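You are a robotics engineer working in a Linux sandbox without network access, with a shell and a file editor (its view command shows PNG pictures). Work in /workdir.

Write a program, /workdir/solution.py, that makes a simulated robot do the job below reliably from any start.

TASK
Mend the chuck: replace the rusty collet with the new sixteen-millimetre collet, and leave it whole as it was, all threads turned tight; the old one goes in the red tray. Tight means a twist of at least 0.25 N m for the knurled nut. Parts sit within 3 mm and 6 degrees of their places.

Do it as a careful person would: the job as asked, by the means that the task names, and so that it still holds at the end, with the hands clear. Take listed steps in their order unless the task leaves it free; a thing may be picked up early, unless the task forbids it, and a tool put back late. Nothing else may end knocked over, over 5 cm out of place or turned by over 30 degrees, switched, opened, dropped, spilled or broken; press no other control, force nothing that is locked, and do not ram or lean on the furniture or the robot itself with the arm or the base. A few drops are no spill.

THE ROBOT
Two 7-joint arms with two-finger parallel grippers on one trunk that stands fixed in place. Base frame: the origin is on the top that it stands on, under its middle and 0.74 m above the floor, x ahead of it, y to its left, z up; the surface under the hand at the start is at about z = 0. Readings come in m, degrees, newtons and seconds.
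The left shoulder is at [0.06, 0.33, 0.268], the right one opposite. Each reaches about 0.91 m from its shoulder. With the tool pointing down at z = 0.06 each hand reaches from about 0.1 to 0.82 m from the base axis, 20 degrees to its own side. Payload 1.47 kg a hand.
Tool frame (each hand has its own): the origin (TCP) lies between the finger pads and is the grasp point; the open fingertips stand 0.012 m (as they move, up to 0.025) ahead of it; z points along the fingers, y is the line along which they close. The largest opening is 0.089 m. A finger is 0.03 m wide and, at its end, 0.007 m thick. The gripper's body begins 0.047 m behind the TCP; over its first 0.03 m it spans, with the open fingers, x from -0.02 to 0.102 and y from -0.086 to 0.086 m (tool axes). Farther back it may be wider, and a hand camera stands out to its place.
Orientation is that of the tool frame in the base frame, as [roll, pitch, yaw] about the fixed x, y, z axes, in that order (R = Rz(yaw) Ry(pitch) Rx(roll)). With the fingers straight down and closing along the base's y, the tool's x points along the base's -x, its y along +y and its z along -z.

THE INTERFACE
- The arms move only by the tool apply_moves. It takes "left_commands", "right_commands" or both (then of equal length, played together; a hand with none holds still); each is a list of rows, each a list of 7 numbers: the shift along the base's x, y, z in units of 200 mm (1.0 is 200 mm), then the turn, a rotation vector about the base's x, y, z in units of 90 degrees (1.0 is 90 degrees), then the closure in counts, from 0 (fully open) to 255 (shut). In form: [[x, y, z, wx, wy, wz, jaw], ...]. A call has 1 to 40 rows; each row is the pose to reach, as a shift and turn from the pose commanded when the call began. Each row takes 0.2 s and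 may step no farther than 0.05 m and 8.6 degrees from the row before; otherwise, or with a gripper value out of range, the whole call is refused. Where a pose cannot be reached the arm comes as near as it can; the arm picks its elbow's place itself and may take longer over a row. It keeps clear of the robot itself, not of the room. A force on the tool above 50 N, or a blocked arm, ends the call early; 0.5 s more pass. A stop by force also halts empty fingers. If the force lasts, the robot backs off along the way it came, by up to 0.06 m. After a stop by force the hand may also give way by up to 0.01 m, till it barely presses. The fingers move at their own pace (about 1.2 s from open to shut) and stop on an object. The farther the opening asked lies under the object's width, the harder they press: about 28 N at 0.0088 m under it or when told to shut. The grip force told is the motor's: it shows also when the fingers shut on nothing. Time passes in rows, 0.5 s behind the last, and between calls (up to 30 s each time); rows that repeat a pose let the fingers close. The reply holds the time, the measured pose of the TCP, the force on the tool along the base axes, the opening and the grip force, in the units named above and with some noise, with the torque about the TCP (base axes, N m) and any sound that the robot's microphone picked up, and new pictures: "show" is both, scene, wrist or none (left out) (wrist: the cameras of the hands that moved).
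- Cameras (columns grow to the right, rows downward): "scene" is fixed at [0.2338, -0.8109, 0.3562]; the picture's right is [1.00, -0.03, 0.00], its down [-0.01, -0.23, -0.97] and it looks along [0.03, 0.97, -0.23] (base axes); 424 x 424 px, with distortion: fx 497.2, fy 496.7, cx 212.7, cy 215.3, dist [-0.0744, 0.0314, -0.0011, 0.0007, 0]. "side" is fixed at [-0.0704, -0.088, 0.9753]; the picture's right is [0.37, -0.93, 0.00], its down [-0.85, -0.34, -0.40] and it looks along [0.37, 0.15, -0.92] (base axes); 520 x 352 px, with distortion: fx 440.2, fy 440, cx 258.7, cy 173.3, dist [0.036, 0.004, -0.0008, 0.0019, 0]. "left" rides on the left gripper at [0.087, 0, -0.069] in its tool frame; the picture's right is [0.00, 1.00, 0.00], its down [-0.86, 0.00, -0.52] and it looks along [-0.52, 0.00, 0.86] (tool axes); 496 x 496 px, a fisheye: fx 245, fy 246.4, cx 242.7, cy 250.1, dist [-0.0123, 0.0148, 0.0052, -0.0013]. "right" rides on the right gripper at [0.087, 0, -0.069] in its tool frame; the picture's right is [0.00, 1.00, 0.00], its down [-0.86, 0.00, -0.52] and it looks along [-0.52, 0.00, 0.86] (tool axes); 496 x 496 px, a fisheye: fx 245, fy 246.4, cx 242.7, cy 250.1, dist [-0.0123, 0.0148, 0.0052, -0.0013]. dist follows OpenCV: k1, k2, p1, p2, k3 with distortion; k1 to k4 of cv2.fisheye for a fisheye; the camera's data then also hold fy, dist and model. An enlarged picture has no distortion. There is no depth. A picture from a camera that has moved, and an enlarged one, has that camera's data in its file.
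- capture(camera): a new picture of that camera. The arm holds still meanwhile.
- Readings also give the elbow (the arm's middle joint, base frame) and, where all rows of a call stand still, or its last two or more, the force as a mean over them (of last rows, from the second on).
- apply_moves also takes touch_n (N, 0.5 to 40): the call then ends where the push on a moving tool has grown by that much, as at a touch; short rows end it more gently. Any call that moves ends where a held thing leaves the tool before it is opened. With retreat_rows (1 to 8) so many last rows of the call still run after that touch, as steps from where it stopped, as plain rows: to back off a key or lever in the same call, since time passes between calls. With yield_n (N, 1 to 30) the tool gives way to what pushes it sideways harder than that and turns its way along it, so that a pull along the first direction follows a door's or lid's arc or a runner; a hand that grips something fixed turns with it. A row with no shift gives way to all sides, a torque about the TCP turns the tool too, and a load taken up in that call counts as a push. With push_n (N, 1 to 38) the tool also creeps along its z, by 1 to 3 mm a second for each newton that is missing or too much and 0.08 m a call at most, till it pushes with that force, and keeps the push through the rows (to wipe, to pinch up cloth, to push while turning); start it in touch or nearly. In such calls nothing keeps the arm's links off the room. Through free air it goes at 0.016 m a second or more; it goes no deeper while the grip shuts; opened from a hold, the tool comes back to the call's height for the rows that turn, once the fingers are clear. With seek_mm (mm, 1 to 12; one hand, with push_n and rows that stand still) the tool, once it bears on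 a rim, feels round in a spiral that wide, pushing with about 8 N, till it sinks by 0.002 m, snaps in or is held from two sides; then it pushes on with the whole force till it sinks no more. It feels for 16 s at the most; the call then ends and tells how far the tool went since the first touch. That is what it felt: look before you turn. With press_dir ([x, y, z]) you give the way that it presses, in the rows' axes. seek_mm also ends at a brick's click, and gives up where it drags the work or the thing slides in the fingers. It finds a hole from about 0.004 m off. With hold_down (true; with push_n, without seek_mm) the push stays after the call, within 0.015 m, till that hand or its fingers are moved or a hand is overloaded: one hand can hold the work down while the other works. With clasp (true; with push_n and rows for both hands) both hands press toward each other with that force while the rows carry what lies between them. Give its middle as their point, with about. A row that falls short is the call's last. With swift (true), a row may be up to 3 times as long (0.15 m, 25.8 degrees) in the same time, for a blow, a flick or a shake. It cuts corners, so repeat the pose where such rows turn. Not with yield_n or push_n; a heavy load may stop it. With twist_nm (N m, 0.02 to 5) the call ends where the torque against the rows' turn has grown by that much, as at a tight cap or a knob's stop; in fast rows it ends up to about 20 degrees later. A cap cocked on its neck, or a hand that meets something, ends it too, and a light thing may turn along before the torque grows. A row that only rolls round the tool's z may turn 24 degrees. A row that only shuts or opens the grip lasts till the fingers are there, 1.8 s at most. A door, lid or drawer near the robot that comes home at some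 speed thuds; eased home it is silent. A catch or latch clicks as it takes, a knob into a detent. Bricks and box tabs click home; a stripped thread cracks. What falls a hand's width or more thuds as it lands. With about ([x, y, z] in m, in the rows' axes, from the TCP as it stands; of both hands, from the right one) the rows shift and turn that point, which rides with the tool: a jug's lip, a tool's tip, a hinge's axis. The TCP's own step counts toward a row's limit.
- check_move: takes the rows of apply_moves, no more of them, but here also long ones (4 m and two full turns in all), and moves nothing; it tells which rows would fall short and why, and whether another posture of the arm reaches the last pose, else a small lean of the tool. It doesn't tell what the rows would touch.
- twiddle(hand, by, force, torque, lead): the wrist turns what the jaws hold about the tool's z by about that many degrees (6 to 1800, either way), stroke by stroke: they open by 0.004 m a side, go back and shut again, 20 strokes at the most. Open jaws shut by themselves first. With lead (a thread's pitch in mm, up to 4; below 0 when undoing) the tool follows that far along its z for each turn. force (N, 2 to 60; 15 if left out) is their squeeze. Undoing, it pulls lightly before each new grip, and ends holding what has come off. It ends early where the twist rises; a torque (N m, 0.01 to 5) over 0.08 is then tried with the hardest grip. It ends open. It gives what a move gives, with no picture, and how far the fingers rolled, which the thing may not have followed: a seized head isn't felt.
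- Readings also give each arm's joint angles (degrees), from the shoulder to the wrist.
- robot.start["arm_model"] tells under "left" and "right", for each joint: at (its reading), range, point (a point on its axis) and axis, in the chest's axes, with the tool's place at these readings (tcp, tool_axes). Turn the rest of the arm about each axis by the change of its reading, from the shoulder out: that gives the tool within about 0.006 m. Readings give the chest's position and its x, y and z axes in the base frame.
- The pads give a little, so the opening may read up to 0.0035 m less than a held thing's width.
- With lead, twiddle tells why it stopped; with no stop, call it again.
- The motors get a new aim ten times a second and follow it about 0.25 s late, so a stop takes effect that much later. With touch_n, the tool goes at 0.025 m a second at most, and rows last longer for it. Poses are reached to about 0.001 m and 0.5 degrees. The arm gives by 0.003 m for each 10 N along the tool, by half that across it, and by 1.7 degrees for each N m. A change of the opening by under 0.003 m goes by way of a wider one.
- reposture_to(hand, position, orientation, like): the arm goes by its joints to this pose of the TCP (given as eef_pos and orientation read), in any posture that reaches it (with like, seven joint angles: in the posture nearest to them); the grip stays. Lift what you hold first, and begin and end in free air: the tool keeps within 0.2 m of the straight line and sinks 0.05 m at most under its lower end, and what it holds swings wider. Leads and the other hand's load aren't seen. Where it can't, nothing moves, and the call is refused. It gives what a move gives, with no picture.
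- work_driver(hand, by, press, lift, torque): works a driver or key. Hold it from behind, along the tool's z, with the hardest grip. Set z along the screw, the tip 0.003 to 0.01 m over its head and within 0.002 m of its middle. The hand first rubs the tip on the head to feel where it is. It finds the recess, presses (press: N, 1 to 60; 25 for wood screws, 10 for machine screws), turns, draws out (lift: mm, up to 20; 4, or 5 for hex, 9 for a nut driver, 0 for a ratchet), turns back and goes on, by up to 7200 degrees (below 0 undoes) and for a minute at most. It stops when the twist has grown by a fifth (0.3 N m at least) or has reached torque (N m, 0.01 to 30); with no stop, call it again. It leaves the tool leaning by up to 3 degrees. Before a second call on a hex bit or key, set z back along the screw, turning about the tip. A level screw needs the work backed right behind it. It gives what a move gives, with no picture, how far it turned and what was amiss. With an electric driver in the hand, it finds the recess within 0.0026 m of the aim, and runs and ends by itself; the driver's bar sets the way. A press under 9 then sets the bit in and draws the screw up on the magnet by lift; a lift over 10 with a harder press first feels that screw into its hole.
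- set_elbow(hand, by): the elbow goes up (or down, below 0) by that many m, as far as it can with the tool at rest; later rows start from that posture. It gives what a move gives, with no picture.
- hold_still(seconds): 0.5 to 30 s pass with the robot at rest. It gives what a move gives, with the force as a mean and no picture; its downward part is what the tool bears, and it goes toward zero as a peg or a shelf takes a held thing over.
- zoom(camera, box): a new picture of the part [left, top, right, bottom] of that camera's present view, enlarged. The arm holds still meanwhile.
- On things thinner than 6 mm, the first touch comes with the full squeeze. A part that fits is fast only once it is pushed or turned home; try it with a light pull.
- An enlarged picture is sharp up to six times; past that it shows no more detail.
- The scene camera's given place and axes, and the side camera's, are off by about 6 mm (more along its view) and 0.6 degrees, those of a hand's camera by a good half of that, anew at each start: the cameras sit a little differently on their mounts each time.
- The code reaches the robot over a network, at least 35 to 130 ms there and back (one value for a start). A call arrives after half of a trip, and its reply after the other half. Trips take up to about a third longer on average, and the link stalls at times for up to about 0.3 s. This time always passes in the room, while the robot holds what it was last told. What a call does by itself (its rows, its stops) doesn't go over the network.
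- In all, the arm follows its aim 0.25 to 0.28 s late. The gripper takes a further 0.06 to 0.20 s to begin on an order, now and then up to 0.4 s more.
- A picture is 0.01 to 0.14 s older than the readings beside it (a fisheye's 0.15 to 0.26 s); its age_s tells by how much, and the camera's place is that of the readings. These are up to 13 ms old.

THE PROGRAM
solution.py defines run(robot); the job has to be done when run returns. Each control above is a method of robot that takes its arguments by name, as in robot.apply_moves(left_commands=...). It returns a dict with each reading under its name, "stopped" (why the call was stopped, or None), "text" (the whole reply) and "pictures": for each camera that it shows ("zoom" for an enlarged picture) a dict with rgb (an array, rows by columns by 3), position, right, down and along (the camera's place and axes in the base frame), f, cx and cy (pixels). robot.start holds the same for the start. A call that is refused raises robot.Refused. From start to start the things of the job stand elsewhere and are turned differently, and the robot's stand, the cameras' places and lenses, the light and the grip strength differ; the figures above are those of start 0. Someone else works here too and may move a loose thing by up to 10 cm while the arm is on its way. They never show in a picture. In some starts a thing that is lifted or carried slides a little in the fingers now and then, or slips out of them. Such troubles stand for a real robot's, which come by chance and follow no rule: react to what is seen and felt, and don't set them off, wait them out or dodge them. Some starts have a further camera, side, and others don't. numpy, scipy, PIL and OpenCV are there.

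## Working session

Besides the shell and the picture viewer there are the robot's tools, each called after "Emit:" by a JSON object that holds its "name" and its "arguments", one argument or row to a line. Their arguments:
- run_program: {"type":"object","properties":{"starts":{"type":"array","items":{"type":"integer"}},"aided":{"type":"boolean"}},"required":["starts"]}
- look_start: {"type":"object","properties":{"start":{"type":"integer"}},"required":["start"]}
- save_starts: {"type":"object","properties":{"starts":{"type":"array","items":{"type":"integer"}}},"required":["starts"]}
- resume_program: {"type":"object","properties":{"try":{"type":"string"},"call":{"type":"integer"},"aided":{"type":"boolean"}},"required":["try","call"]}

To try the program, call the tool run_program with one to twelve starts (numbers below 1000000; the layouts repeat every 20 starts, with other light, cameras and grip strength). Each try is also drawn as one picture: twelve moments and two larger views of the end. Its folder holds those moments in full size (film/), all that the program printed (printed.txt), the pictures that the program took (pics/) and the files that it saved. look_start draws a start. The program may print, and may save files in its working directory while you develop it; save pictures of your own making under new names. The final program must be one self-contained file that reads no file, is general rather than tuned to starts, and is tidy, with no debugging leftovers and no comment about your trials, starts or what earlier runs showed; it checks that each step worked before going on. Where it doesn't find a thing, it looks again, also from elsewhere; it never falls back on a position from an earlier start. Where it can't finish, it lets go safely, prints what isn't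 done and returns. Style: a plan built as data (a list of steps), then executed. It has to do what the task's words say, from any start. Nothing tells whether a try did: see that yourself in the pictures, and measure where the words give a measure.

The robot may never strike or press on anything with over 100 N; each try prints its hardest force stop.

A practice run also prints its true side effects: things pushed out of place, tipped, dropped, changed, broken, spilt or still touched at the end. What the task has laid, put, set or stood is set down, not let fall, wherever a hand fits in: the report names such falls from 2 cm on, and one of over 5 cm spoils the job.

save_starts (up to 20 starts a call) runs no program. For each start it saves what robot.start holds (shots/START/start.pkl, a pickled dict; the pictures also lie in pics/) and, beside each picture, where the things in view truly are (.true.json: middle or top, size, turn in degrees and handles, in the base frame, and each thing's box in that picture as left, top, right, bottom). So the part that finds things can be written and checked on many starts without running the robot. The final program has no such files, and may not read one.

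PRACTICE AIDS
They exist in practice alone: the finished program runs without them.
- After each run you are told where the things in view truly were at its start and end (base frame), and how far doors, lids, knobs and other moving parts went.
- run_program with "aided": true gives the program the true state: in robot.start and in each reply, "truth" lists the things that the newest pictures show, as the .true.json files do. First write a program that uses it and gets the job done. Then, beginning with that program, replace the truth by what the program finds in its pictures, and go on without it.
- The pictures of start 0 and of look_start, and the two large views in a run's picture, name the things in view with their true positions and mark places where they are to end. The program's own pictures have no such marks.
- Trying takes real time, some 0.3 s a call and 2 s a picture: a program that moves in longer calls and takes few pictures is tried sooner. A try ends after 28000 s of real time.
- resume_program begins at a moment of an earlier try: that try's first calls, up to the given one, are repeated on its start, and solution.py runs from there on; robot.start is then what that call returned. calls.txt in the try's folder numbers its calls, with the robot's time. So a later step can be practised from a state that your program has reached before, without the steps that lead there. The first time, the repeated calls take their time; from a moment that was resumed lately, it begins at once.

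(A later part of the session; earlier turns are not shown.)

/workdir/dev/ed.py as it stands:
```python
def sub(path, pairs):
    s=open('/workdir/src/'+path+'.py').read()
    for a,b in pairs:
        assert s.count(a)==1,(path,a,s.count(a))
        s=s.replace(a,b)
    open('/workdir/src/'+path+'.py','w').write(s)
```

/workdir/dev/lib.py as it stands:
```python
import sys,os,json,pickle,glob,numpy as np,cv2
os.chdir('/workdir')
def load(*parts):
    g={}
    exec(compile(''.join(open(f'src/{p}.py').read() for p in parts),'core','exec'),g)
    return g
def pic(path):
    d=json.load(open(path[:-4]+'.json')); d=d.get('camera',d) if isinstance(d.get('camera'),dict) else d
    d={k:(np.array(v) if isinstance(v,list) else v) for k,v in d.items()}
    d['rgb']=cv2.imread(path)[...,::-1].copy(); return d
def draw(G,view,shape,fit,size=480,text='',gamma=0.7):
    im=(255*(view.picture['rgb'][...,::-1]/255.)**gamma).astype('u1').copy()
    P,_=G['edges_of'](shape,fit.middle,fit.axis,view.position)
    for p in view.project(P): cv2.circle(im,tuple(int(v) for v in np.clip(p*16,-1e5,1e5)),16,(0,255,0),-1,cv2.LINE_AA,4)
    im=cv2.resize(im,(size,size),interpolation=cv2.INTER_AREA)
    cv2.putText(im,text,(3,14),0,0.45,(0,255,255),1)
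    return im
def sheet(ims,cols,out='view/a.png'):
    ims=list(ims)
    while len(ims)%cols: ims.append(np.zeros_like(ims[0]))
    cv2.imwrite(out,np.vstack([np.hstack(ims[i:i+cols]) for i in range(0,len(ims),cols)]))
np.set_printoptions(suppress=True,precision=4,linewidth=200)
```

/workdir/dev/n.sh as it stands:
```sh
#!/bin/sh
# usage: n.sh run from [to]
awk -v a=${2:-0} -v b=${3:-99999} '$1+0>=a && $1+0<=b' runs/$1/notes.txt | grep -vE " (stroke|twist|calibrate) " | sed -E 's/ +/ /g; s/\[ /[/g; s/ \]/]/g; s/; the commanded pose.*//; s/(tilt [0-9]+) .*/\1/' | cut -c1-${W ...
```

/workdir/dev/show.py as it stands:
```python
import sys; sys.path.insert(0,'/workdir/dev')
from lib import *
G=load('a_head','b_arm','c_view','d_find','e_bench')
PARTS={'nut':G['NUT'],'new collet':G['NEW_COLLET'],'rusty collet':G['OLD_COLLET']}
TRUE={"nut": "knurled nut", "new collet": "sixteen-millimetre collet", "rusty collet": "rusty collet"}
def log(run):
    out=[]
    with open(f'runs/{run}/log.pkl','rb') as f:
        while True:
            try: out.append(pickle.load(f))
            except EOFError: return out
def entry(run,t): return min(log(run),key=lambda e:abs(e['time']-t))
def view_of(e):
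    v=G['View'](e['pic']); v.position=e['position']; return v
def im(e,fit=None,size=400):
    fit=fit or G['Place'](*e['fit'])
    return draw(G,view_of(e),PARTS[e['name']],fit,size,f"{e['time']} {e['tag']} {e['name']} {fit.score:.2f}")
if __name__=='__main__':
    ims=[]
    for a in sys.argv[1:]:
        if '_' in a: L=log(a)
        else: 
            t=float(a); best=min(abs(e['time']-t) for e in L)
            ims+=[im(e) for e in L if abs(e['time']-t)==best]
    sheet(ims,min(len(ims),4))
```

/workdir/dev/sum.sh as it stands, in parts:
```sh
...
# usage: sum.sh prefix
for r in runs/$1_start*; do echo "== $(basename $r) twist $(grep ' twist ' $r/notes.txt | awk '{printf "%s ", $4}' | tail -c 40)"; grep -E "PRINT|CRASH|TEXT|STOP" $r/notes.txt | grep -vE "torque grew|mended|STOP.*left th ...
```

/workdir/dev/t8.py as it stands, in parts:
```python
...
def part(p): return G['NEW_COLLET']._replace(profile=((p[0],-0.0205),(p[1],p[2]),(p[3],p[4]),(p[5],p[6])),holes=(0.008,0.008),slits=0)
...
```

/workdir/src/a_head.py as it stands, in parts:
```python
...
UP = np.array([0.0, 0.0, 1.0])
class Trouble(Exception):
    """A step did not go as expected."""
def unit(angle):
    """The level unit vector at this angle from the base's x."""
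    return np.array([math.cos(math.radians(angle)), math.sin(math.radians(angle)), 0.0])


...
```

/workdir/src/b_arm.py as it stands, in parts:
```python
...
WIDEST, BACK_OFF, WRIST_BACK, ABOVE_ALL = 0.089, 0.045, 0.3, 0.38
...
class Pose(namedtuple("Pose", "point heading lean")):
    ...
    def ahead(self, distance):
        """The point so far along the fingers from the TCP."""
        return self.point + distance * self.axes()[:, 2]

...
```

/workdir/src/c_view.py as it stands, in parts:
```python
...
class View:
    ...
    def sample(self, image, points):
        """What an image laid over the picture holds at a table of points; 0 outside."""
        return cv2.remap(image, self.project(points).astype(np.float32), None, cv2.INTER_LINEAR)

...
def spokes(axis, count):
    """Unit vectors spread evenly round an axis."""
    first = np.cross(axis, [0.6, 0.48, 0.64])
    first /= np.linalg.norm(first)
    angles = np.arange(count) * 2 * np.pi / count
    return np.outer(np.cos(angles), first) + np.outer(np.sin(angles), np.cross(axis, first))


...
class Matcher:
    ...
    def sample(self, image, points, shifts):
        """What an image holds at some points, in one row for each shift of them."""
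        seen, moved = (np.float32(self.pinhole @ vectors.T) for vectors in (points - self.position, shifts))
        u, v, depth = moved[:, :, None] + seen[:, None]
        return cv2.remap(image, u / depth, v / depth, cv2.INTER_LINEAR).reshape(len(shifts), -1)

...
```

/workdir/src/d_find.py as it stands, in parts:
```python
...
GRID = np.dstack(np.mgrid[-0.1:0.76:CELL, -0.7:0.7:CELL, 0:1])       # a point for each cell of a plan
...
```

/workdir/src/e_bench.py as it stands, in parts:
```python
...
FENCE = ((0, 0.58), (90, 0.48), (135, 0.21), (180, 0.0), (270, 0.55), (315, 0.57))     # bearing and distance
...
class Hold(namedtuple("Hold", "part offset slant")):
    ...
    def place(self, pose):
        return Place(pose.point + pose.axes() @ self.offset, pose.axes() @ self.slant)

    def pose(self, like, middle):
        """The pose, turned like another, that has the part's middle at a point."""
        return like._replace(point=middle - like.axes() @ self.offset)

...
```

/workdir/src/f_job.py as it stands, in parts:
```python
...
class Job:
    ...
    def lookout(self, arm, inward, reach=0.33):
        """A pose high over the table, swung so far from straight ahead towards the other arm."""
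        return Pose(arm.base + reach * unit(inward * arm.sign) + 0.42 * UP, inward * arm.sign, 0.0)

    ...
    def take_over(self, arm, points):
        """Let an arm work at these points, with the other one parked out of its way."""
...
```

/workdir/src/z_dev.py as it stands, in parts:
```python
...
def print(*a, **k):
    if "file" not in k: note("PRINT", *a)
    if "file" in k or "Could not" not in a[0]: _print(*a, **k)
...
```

```bash
cd /workdir; cp old/final_047.py solution.py; for r in runs/050_*; do echo $r; grep -E "PRINT|CRASH| move | gap 0.0[234][0-8]|INJECTED" $r/notes.txt | grep -v "left the tool\.$" | sed -E 's/; the commanded.*//; s/ +/ /g; s/Could not [^:]*://; s/s 1.00 //; s/(gap [0-9.]+).*/\1/' | cut -c1-130; done
```

```text
runs/050_start111
125.9 l INJECTED drop nut [ 0.229 -0.0839 0.1289] h4 l0
144.5 l move left [ 0.2056 -0.1642 0.1074] h-74 l21 [0.173 0.2319 0.0245] ax [0. 0. 1.] True
155.2 l gap 0.0307
162.1 l PRINT  the left arm was stopped: stopped in row 14 (left hand): the held thing left the tool
169.6 l move left [0.2447 0.0075 0.0315] h-132 l0 [0.34 0.32 0.0143] ax [0.99 0. 0.12] False
195.4 l INJECTED drop rusty collet [0.3343 0.1652 0.1154] h-66 l0
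200.6 l move left [0.3382 0.1826 0.0347] h28 l0 [0.1732 0.232 0.0183] ax [-0.05 -0.99 0.12] True
205.6 l move left [0.3366 0.1794 0.0314] h29 l0 [0.1732 0.232 0.0183] ax [-0.05 -0.99 0.12] True
215.9 l gap 0.0413
236.8 r move right [ 0.1731 -0.4888 0.0556] h-55 l14 [ 0.2048 -0.1597 0.0715] ax [0. 0. 1.] True
249.3 r gap 0.0316
259.1 r INJECTED drop new collet [ 0.2353 -0.4275 0.1229] h-30 l14
265.1 r move right [ 0.2288 -0.4612 0.0292] h-27 l14 [0.24 0. 0.0143] ax [ 0.7 -0.7 0.12] False
279.7 r gap 0.0408
299.8 r move right [ 0.2616 -0.0216 0.0315] h-45 l21 [ 0.2048 -0.1597 0.0715] ax [0. 0. 1.] True
310.3 r gap 0.0308
347.8 l move left [0.3669 0.0861 0.0273] h81 l7 [ 0.204 -0.1589 0.087 ] ax [0. 0. 1.] True
406.3 l gap 0.0485
416.4 l gap 0.0483
428.4 l gap 0.0484
443.9 l gap 0.0486
457.6 l gap 0.0484
463.2 l PRINT The nut is turned tight with 0.67 N m.
471.2 l PRINT The chuck is mended.
runs/050_start120
120.7 r INJECTED drop nut [ 0.3175 -0.0533 0.1316] h134 l0
139.5 r move right [ 0.3048 -0.1104 0.1037] h42 l0 [0.184 0.1952 0.0245] ax [0. 0. 1.] True
151.9 r gap 0.0312
162.8 r INJECTED drop rusty collet [0.2526 0.1029 0.1232] h4 l0
171.6 l move left [0.2324 0.0938 0.0507] h-69 l14 [0.1842 0.1951 0.0245] ax [0. 0. 1.] True
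184.5 l gap 0.0316
205.1 r move right [ 0.4205 -0.2464 0.0527] h13 l0 [ 0.3048 -0.1104 0.0715] ax [0. 0. 1.] True
217.8 r gap 0.0313
256.3 r move right [0.2249 0.1144 0.0434] h-22 l35 [0.32 0.06 0.025] ax [0.71 0.71 0. ] False
263.5 r move right [0.2307 0.1298 0.0453] h336 l-7 [ 0.3048 -0.1104 0.087 ] ax [0. 0. 1.] True
268.4 r PRINT  the nut is no longer where it was.
277.6 l move left [0.1836 0.1269 0.0496] h-115 l14 [ 0.3043 -0.1111 0.087 ] ax [0. 0. 1.] True
289.2 l move left [0.2174 0.1922 0.0326] h335 l14 [0.3 0.06 0.025] ax [0.71 0.71 0. ] False
298.5 l PRINT  the nut is no longer where it was.
305.2 l move left [0.184 0.1263 0.0496] h-113 l14 [ 0.3043 -0.1111 0.087 ] ax [0. 0. 1.] True
317.0 l move left [0.2038 0.1844 0.0326] h337 l14 [0.3 0.06 0.025] ax [0.71 0.71 0. ] False
326.7 l PRINT  the nut is no longer where it was.
333.5 l move left [0.1835 0.1272 0.0496] h-113 l14 [ 0.3043 -0.1111 0.087 ] ax [0. 0. 1.] True
345.2 l move right [0.1887 0.1387 0.0643] h156 l7 [0.3 0.06 0.025] ax [0.71 0.71 0. ] False
358.7 r PRINT  the nut is no longer where it was.
408.0 r move left [0.3353 0.5647 0.0403] h97 l0 [0.32 0.04 0.025] ax [0.71 0.71 0. ] False
418.9 l PRINT  the left arm was stopped: stopped in row 18 (left hand): the force on the tool passed its limit at 58 N (the readin
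435.3 l move left [0.3281 0.5305 0.0384] h0 l28 [ 0.3043 -0.1111 0.087 ] ax [0. 0. 1.] True
445.2 l PRINT  the nut is no longer where it was.
457.4 r PRINT  no hand gets at the nut.
506.0 l move left [ 0.2491 -0.1162 0.0511] h179 l-7 [0.32 0.08 0.025] ax [0. 1. 0.] False
518.3 l PRINT  the nut is no longer where it was.
561.5 l PRINT  no hand gets at the nut.
610.2 l move left [0.1839 0.126 0.0496] h-113 l14 [ 0.3043 -0.1111 0.087 ] ax [0. 0. 1.] True
620.5 l move left [0.2052 0.1794 0.0334] h427 l-21 [0.32 0.08 0.025] ax [0.71 0.71 0. ] False
633.6 l PRINT  the nut is no longer where it was.
672.0 r move right [0.1741 0.2464 0.046 ] h337 l14 [0.3 0.06 0.025] ax [ 0.71 -0.71 0. ] False
682.2 r PRINT  the nut is no longer where it was.
730.1 r move left [0.3354 0.5667 0.0403] h97 l0 [0.32 0.04 0.025] ax [0.71 0.71 0. ] False
740.8 l PRINT  the left arm was stopped: stopped in row 18 (left hand): the force on the tool passed its limit at 50 N (the readin
782.3 r move left [0.3424 0.5771 0.0403] h339 l0 [0.32 0.04 0.025] ax [0.71 0.71 0. ] False
791.8 l PRINT  the left arm was stopped: stopped in row 15 (left hand): the force on the tool passed its limit at 50 N (the readin
795.9 l PRINT Not done: put the nut on its thread; turn the nut tight; take the hands clear.
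runs/050_start123
123.1 r INJECTED drop nut [ 0.3228 -0.0883 0.135 ] h155 l-0
138.3 r move right [ 0.3057 -0.1102 0.1037] h42 l0 [0.2899 0.1568 0.0245] ax [0. 0. 1.] True
149.8 r gap 0.0309
160.3 r INJECTED drop rusty collet [0.3038 0.1136 0.1195] h61 l0
173.9 r move right [ 0.3715 -0.2641 0.0527] h12 l0 [ 0.3057 -0.1102 0.0715] ax [0. 0. 1.] True
185.0 r gap 0.0318
203.0 r move right [ 0.4464 -0.0224 0.0258] h174 l0 [ 0.3057 -0.1102 0.087 ] ax [0. 0. 1.] True
223.0 r PRINT  the right arm was stopped: stopped in row 15 (right hand): the held thing left the tool
230.9 r move right [ 0.4197 -0.0317 0.0258] h40 l0 [ 0.3057 -0.1102 0.087 ] ax [0. 0. 1.] True
318.1 r gap 0.0483
332.6 r gap 0.0484
336.8 r PRINT The nut is turned tight with 0.53 N m.
345.5 r PRINT The chuck is mended.
runs/050_start74
75.5 l gap 0.0485
86.6 l gap 0.0486
98.0 l gap 0.0483
108.6 l gap 0.0484
123.9 l INJECTED drop nut [0.3798 0.2598 0.1147] h-12 l0
136.7 l move left [0.2803 0.1299 0.1037] h-42 l0 [0.4994 0.5085 0.0245] ax [0. 0. 1.] True
146.6 l gap 0.032
155.8 l INJECTED drop rusty collet [0.2798 0.1298 0.1436] h-43 l-0
160.0 l move left [0.2803 0.1299 0.1037] h-42 l0 [0.4994 0.5085 0.0245] ax [0. 0. 1.] True
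168.0 l gap 0.0321
191.9 l move left [ 0.2367 -0.0332 0.0527] h-64 l0 [0.2803 0.1299 0.0715] ax [0. 0. 1.] True
202.8 l gap 0.0316
213.2 l INJECTED drop new collet [0.281 0.1107 0.1412] h-45 l0
220.9 l PRINT  no hand gets at the new collet.
275.4 l PRINT  no hand gets at the new collet.
355.1 r PRINT  the right arm was stopped: stopped in row 8 (right hand): the force on the tool passed its limit at 50 N (the readi
430.6 r PRINT  the right arm was stopped: stopped in row 8 (right hand): the arm was blocked
504.7 r PRINT  the right arm was stopped: stopped in row 7 (right hand): the force on the tool passed its limit at 50 N (the readi
504.7 r PRINT Not done: seat the new collet in the chuck; put the nut on its thread; turn the nut tight; take the hands clear.
```

```bash
cd /workdir; awk '($1>=349 && $1<=356) || ($1>=427 && $1<=431)' runs/050_start74/joints.txt | sed -E 's/ +/ /g' | cut -c1-120; W=120 sh dev/n.sh 050_start74 214 221; awk '($1>=414 && $1<=419) || ($1>=738 && $1<=741)|| ($1>=789 && $1<=792)' runs/050_start120/joints.txt | sed -E 's/ +/ /g' | cut -c1-120;  W=120 sh dev/n.sh 050_start120 250 290 | grep -E "s 0.[4-9]|s 1\."|grep see; python3 - <<'E'
import sys; sys.path.insert(0,'/workdir/dev')
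from show import *
ims=[im(entry('050_start74',218),size=400),im(entry('050_start120',277.6),size=400),im(entry('050_start120',289.2),size=400)]
for r in ('050_start74','050_start120'):
    f=cv2.imread(f'runs/{r}/film.png'); ims+=[f[600:1000,120:520]]+([f[600:1000,760:1160]] if r[-2:]=='74' else [])
sheet(ims,3)
E
```

```text
351.3 l set_e [0.386 0.387 0.421] [-180. -0. 10.] [ 4 -26 -10 110 -4 96 4] [-0.02 0.34 0.55]
353.1 l apply [0.384 0.273 0.42 ] [-180. 0. -10.] [ 12 -26 -1 110 0 96 1] [-0.02 0.35 0.56]
355.1 r apply [ 0.37 -0.445 0.42 ] [-180. 0. -21.] [ 14 -29 -23 109 -11 97 13] [-0.03 -0.38 0.55]
428.4 l apply [0.386 0.274 0.419] [-180. 0. -10.] [ 12 -25 -1 110 0 96 0] [-0.02 0.35 0.55]
430.6 r apply [ 0.362 -0.463 0.42 ] [180. 0. -23.] [ -4 -26 -14 110 -6 96 6] [-0.03 -0.34 0.55]
215.8 l step seat the new collet in the chuck
217.6 l see new collet [0.2817 0.1382 0.0811] ax [0.53 -0. 0.85] s 0.48 err [-1.3 4.2 -7.9] tilt 59
220.9 l points [[0.5, 0.52], [0.25, -0.02], [0.24, 0.11], [0.4, 0.34], [0.47, 0.29], [0.14, -0.42]]
220.9 l see new collet [0.2615 0.0082 0.0143] ax [-0.51 -0.85 0.12] s 0.01 err [-21.5 -125.8 -74.7] tilt 59
220.9 l see new collet [0.2692 0.1321 0.0341] ax [-0.4 -0.21 -0.89] s 0.89 err [-13.8 -1.9 -54.9] tilt 59
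220.9 l PRINT Could not seat the new collet in the chuck: no hand gets at the new collet.
220.9 l step seat the new collet in the chuck
414.8 r apply [ 0.387 -0.272 0.422] [-180. -0. 10.] [ 19 -25 -6 109 -2 96 3] [-0.01 -0.36 0.56]
418.9 l apply [0.351 0.548 0.127] [-180. -5. 92.] [-26 -13 -10 149 -10 42 65] [0.04 0.33 0.57]
740.8 l apply [0.35 0.553 0.123] [-179. -7. 92.] [-12 -14 -23 150 -19 40 71] [0.03 0.35 0.56]
791.8 l apply [0.349 0.567 0.12 ] [-180. 0. -21.] [ 13 -14 -53 145 -16 44 -48] [0.03 0.38 0.56]
256.3 r see nut [0.2189 0.1168 0.0289] ax [0.71 -0.29 -0.64] s 0.51 err [-119.1 -491.2 3.9] tilt 90
263.5 r see nut [0.234 0.1283 0.0278] ax [-0.49 0.22 0.84] s 0.54 err [-104. -479.7 2.8] tilt 90
277.6 l see nut [0.1871 0.1343 0.0324] ax [-0.38 -0.82 0.43] s 0.52 err [-150.9 -473.7 7.4] tilt 90
289.2 l see nut [0.2114 0.195 0.0104] ax [-0.89 0.43 0.13] s 0.53 err [-126.6 -413. -14.6] tilt 90
```

View /workdir/view/a.png

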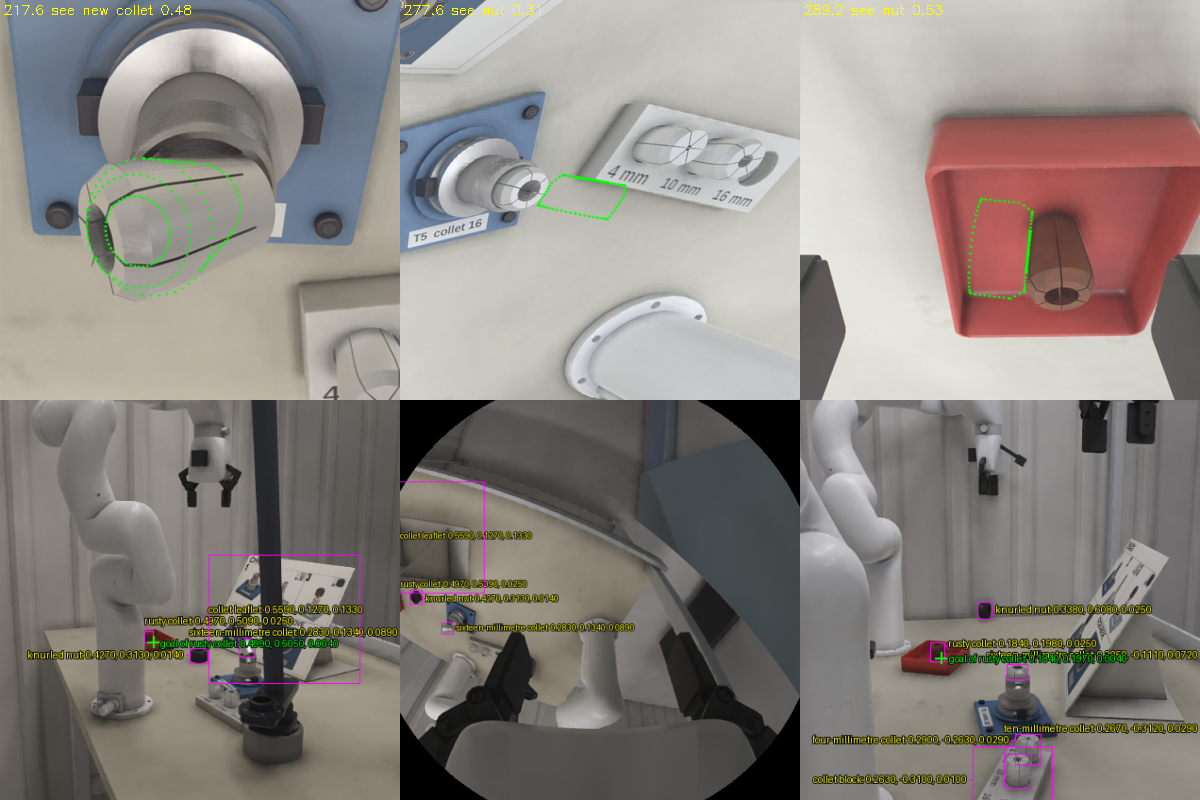

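```bash
cd /workdir; cat > /tmp/e.py <<'E'
import sys; sys.path.insert(0,'dev')
from ed import sub
sub('c_view',[('''def is_rusty(view, fit, white):''','''def darkness(view, fit, white):
    """How much darker than the table the wall of a nut fitted in this picture is."""
    wall = fit.middle + 0.022 * spokes(fit.axis, 24) + np.linspace(-0.011, 0.011, 5)[:, None, None] * fit.axis
    return np.min(white - np.median(view.sample(view.tone, wall), axis=(0, 1)))


def is_rusty(view, fit, white):''')])
sub('f_job',[('for tilt in (15, 35, 85)','for tilt in (15, 35, 60, 85)'),
('{"left": -10, "right": -30})','{"left": -10, "right": -8})'),
('self.lookout(other, 0, 0.43)','self.lookout(other, 3, 0.42)'),
('''            self.take_over(arm, [place.middle, goal.middle, grip.pose.ahead(-WRIST_BACK)])
''','''            self.planner.failed.append(grip.pose)        # unless the hand gets there and sees the part
            self.take_over(arm, [place.middle, goal.middle, grip.pose.ahead(-WRIST_BACK)])
'''),
('''                self.planner.failed.append(grip.pose)
                raise Trouble(f"the {part.name} is no longer where it was")
''','''                raise Trouble(f"the {part.name} is no longer where it was")
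            self.planner.failed.pop()
''')])
sub('d_find',[('np.abs(GRID[..., 1]) < 0.56','np.abs(GRID[..., 1]) < 0.63')])
sub('e_bench',[('''        return (np.min([*fixed, brushed], axis=0) - radii).min(1), (np.minimum(loose, clutter) - radii).min(1)
''','''        room = [limit + FENCE_TO_WALL - centres @ unit(way) for way, limit in FENCE]
        return [(np.min(things, axis=0) - radii).min(1) for things in ([*fixed, brushed], [loose, clutter, *room])]
'''),
('''ELBOW_FENCE = 0.455 ''','''FENCE_TO_WALL = 0.11                                            # at the least
ELBOW_FENCE = 0.455 ''')])
E
python3 /tmp/e.py; grep -n "clearance(" src/[a-f]*.py | cut -c1-150; cat > /tmp/dk.py <<'E'
import sys; sys.path.insert(0,'/workdir/dev')
from show import *
T=[];F=[]
for f in sorted(glob.glob('runs/0[345]*/log.pkl')):
    for e in log(f.split('/')[1]):
        t=e['truth'].get('knurled nut')
        if e['name']!='nut' or e['tag']!='see' or not t or e['fit'][2]<0.36: continue
        fit=G['Place'](*e['fit']); d=np.hypot(*(fit.middle-t['centre'])[:2]); k=G['darkness'](view_of(e),fit,e['white'])
        if d<0.015 and fit.score>0.45: T.append((k,f.split('/')[1],e['time']))
        elif d>0.09: F.append((k,fit.score))
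T.sort(); F=np.array(F); print(len(T),np.percentile([t[0] for t in T],[0,0.5,2,10,50]).round(2),T[:3]); print(len(F),np.percentile(F[:,0],[25,50,75,90,97]).round(2),'sure:',np.sort(F[F[:,1]>0.5,0]).round(2))
e=entry('050_start74',217.6); v=view_of(e); P=G['NEW_COLLET']; UP=G['UP']; home=G['level'](e['chuck'],0.0715)
axes=[UP,-UP]+[G['tilted'](t,h) for t in (15,35,60,85) for h in range(0,360,45)]
print(G['fit_freely'](v,P,G['fit_part'](v,P,[G['Place'](home+r*UP,a) for r in (0,.006,.013,.021) for a in axes],0.01)), e['truth']['sixteen-millimetre collet']['centre'])
E
export OMP_NUM_THREADS=1 OPENBLAS_NUM_THREADS=1; python3 /tmp/dk.py
```

```text
src/e_bench.py:86:    def clearance(self, arm, centres, radii, spindle_top):
src/e_bench.py:172:        firm, soft = clearance(arm, centres, radii, tops)
src/e_bench.py:173:        firm_back, soft_back = clearance(arm, *arm.balls([pose.backed() for pose in poses], WIDEST), tops)
src/f_job.py:90:        room = np.min(self.bench.clearance(arm, centres, radii, spindle_top))
462 [0.03 0.24 0.37 0.73 0.91] [(np.float32(0.034235), '043_start65', 418.7), (np.float32(0.17094612), '043_start66', 353.6), (np.float32(0.23267269), '044_start68', 383.2)]
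81 [-0.24  0.01  0.18  0.28  0.36] sure: [-0.4  -0.4  -0.4  -0.4  -0.36 -0.35 -0.35 -0.34 -0.33 -0.33 -0.32 -0.31 -0.31 -0.29 -0.25 -0.22 -0.19 -0.14 -0.11  0.01  0.02  0.03  0.03  0.04  0.06  0.06  0.07  0.09  0.1   0.11  0.12  0.13  0.13
  0.15  0.18  0.19  0.19  0.19  0.2   0.24  0.24  0.25  0.25  0.28  0.28  0.31  0.31  0.32  0.38]
Place(middle=array([0.2839, 0.1335, 0.0887]), axis=array([0.639 , 0.573 , 0.5132]), score=1.3139610290527344) [0.283, 0.134, 0.089]
```

```bash
cd /workdir && ls && wc -l src/*.py && cat final.sh build.sh
```

```text
build.sh
dev
final.sh
old
pics
runs
shots
solution.py
src
start0
view
   56 src/a_head.py
  238 src/b_arm.py
  251 src/c_view.py
  138 src/d_find.py
  268 src/e_bench.py
  598 src/f_job.py
  111 src/z_dev.py
 1660 total
cd /workdir; cat src/a_head.py src/b_arm.py src/c_view.py src/d_find.py src/e_bench.py src/f_job.py | grep -vE '^\s*note\(' > solution.py; python3 -c "import solution"
cd /workdir; cat src/a_head.py src/b_arm.py src/c_view.py src/d_find.py src/e_bench.py src/f_job.py src/z_dev.py > solution.py; echo "$1" >> solution.py; python3 -c "import solution"
```

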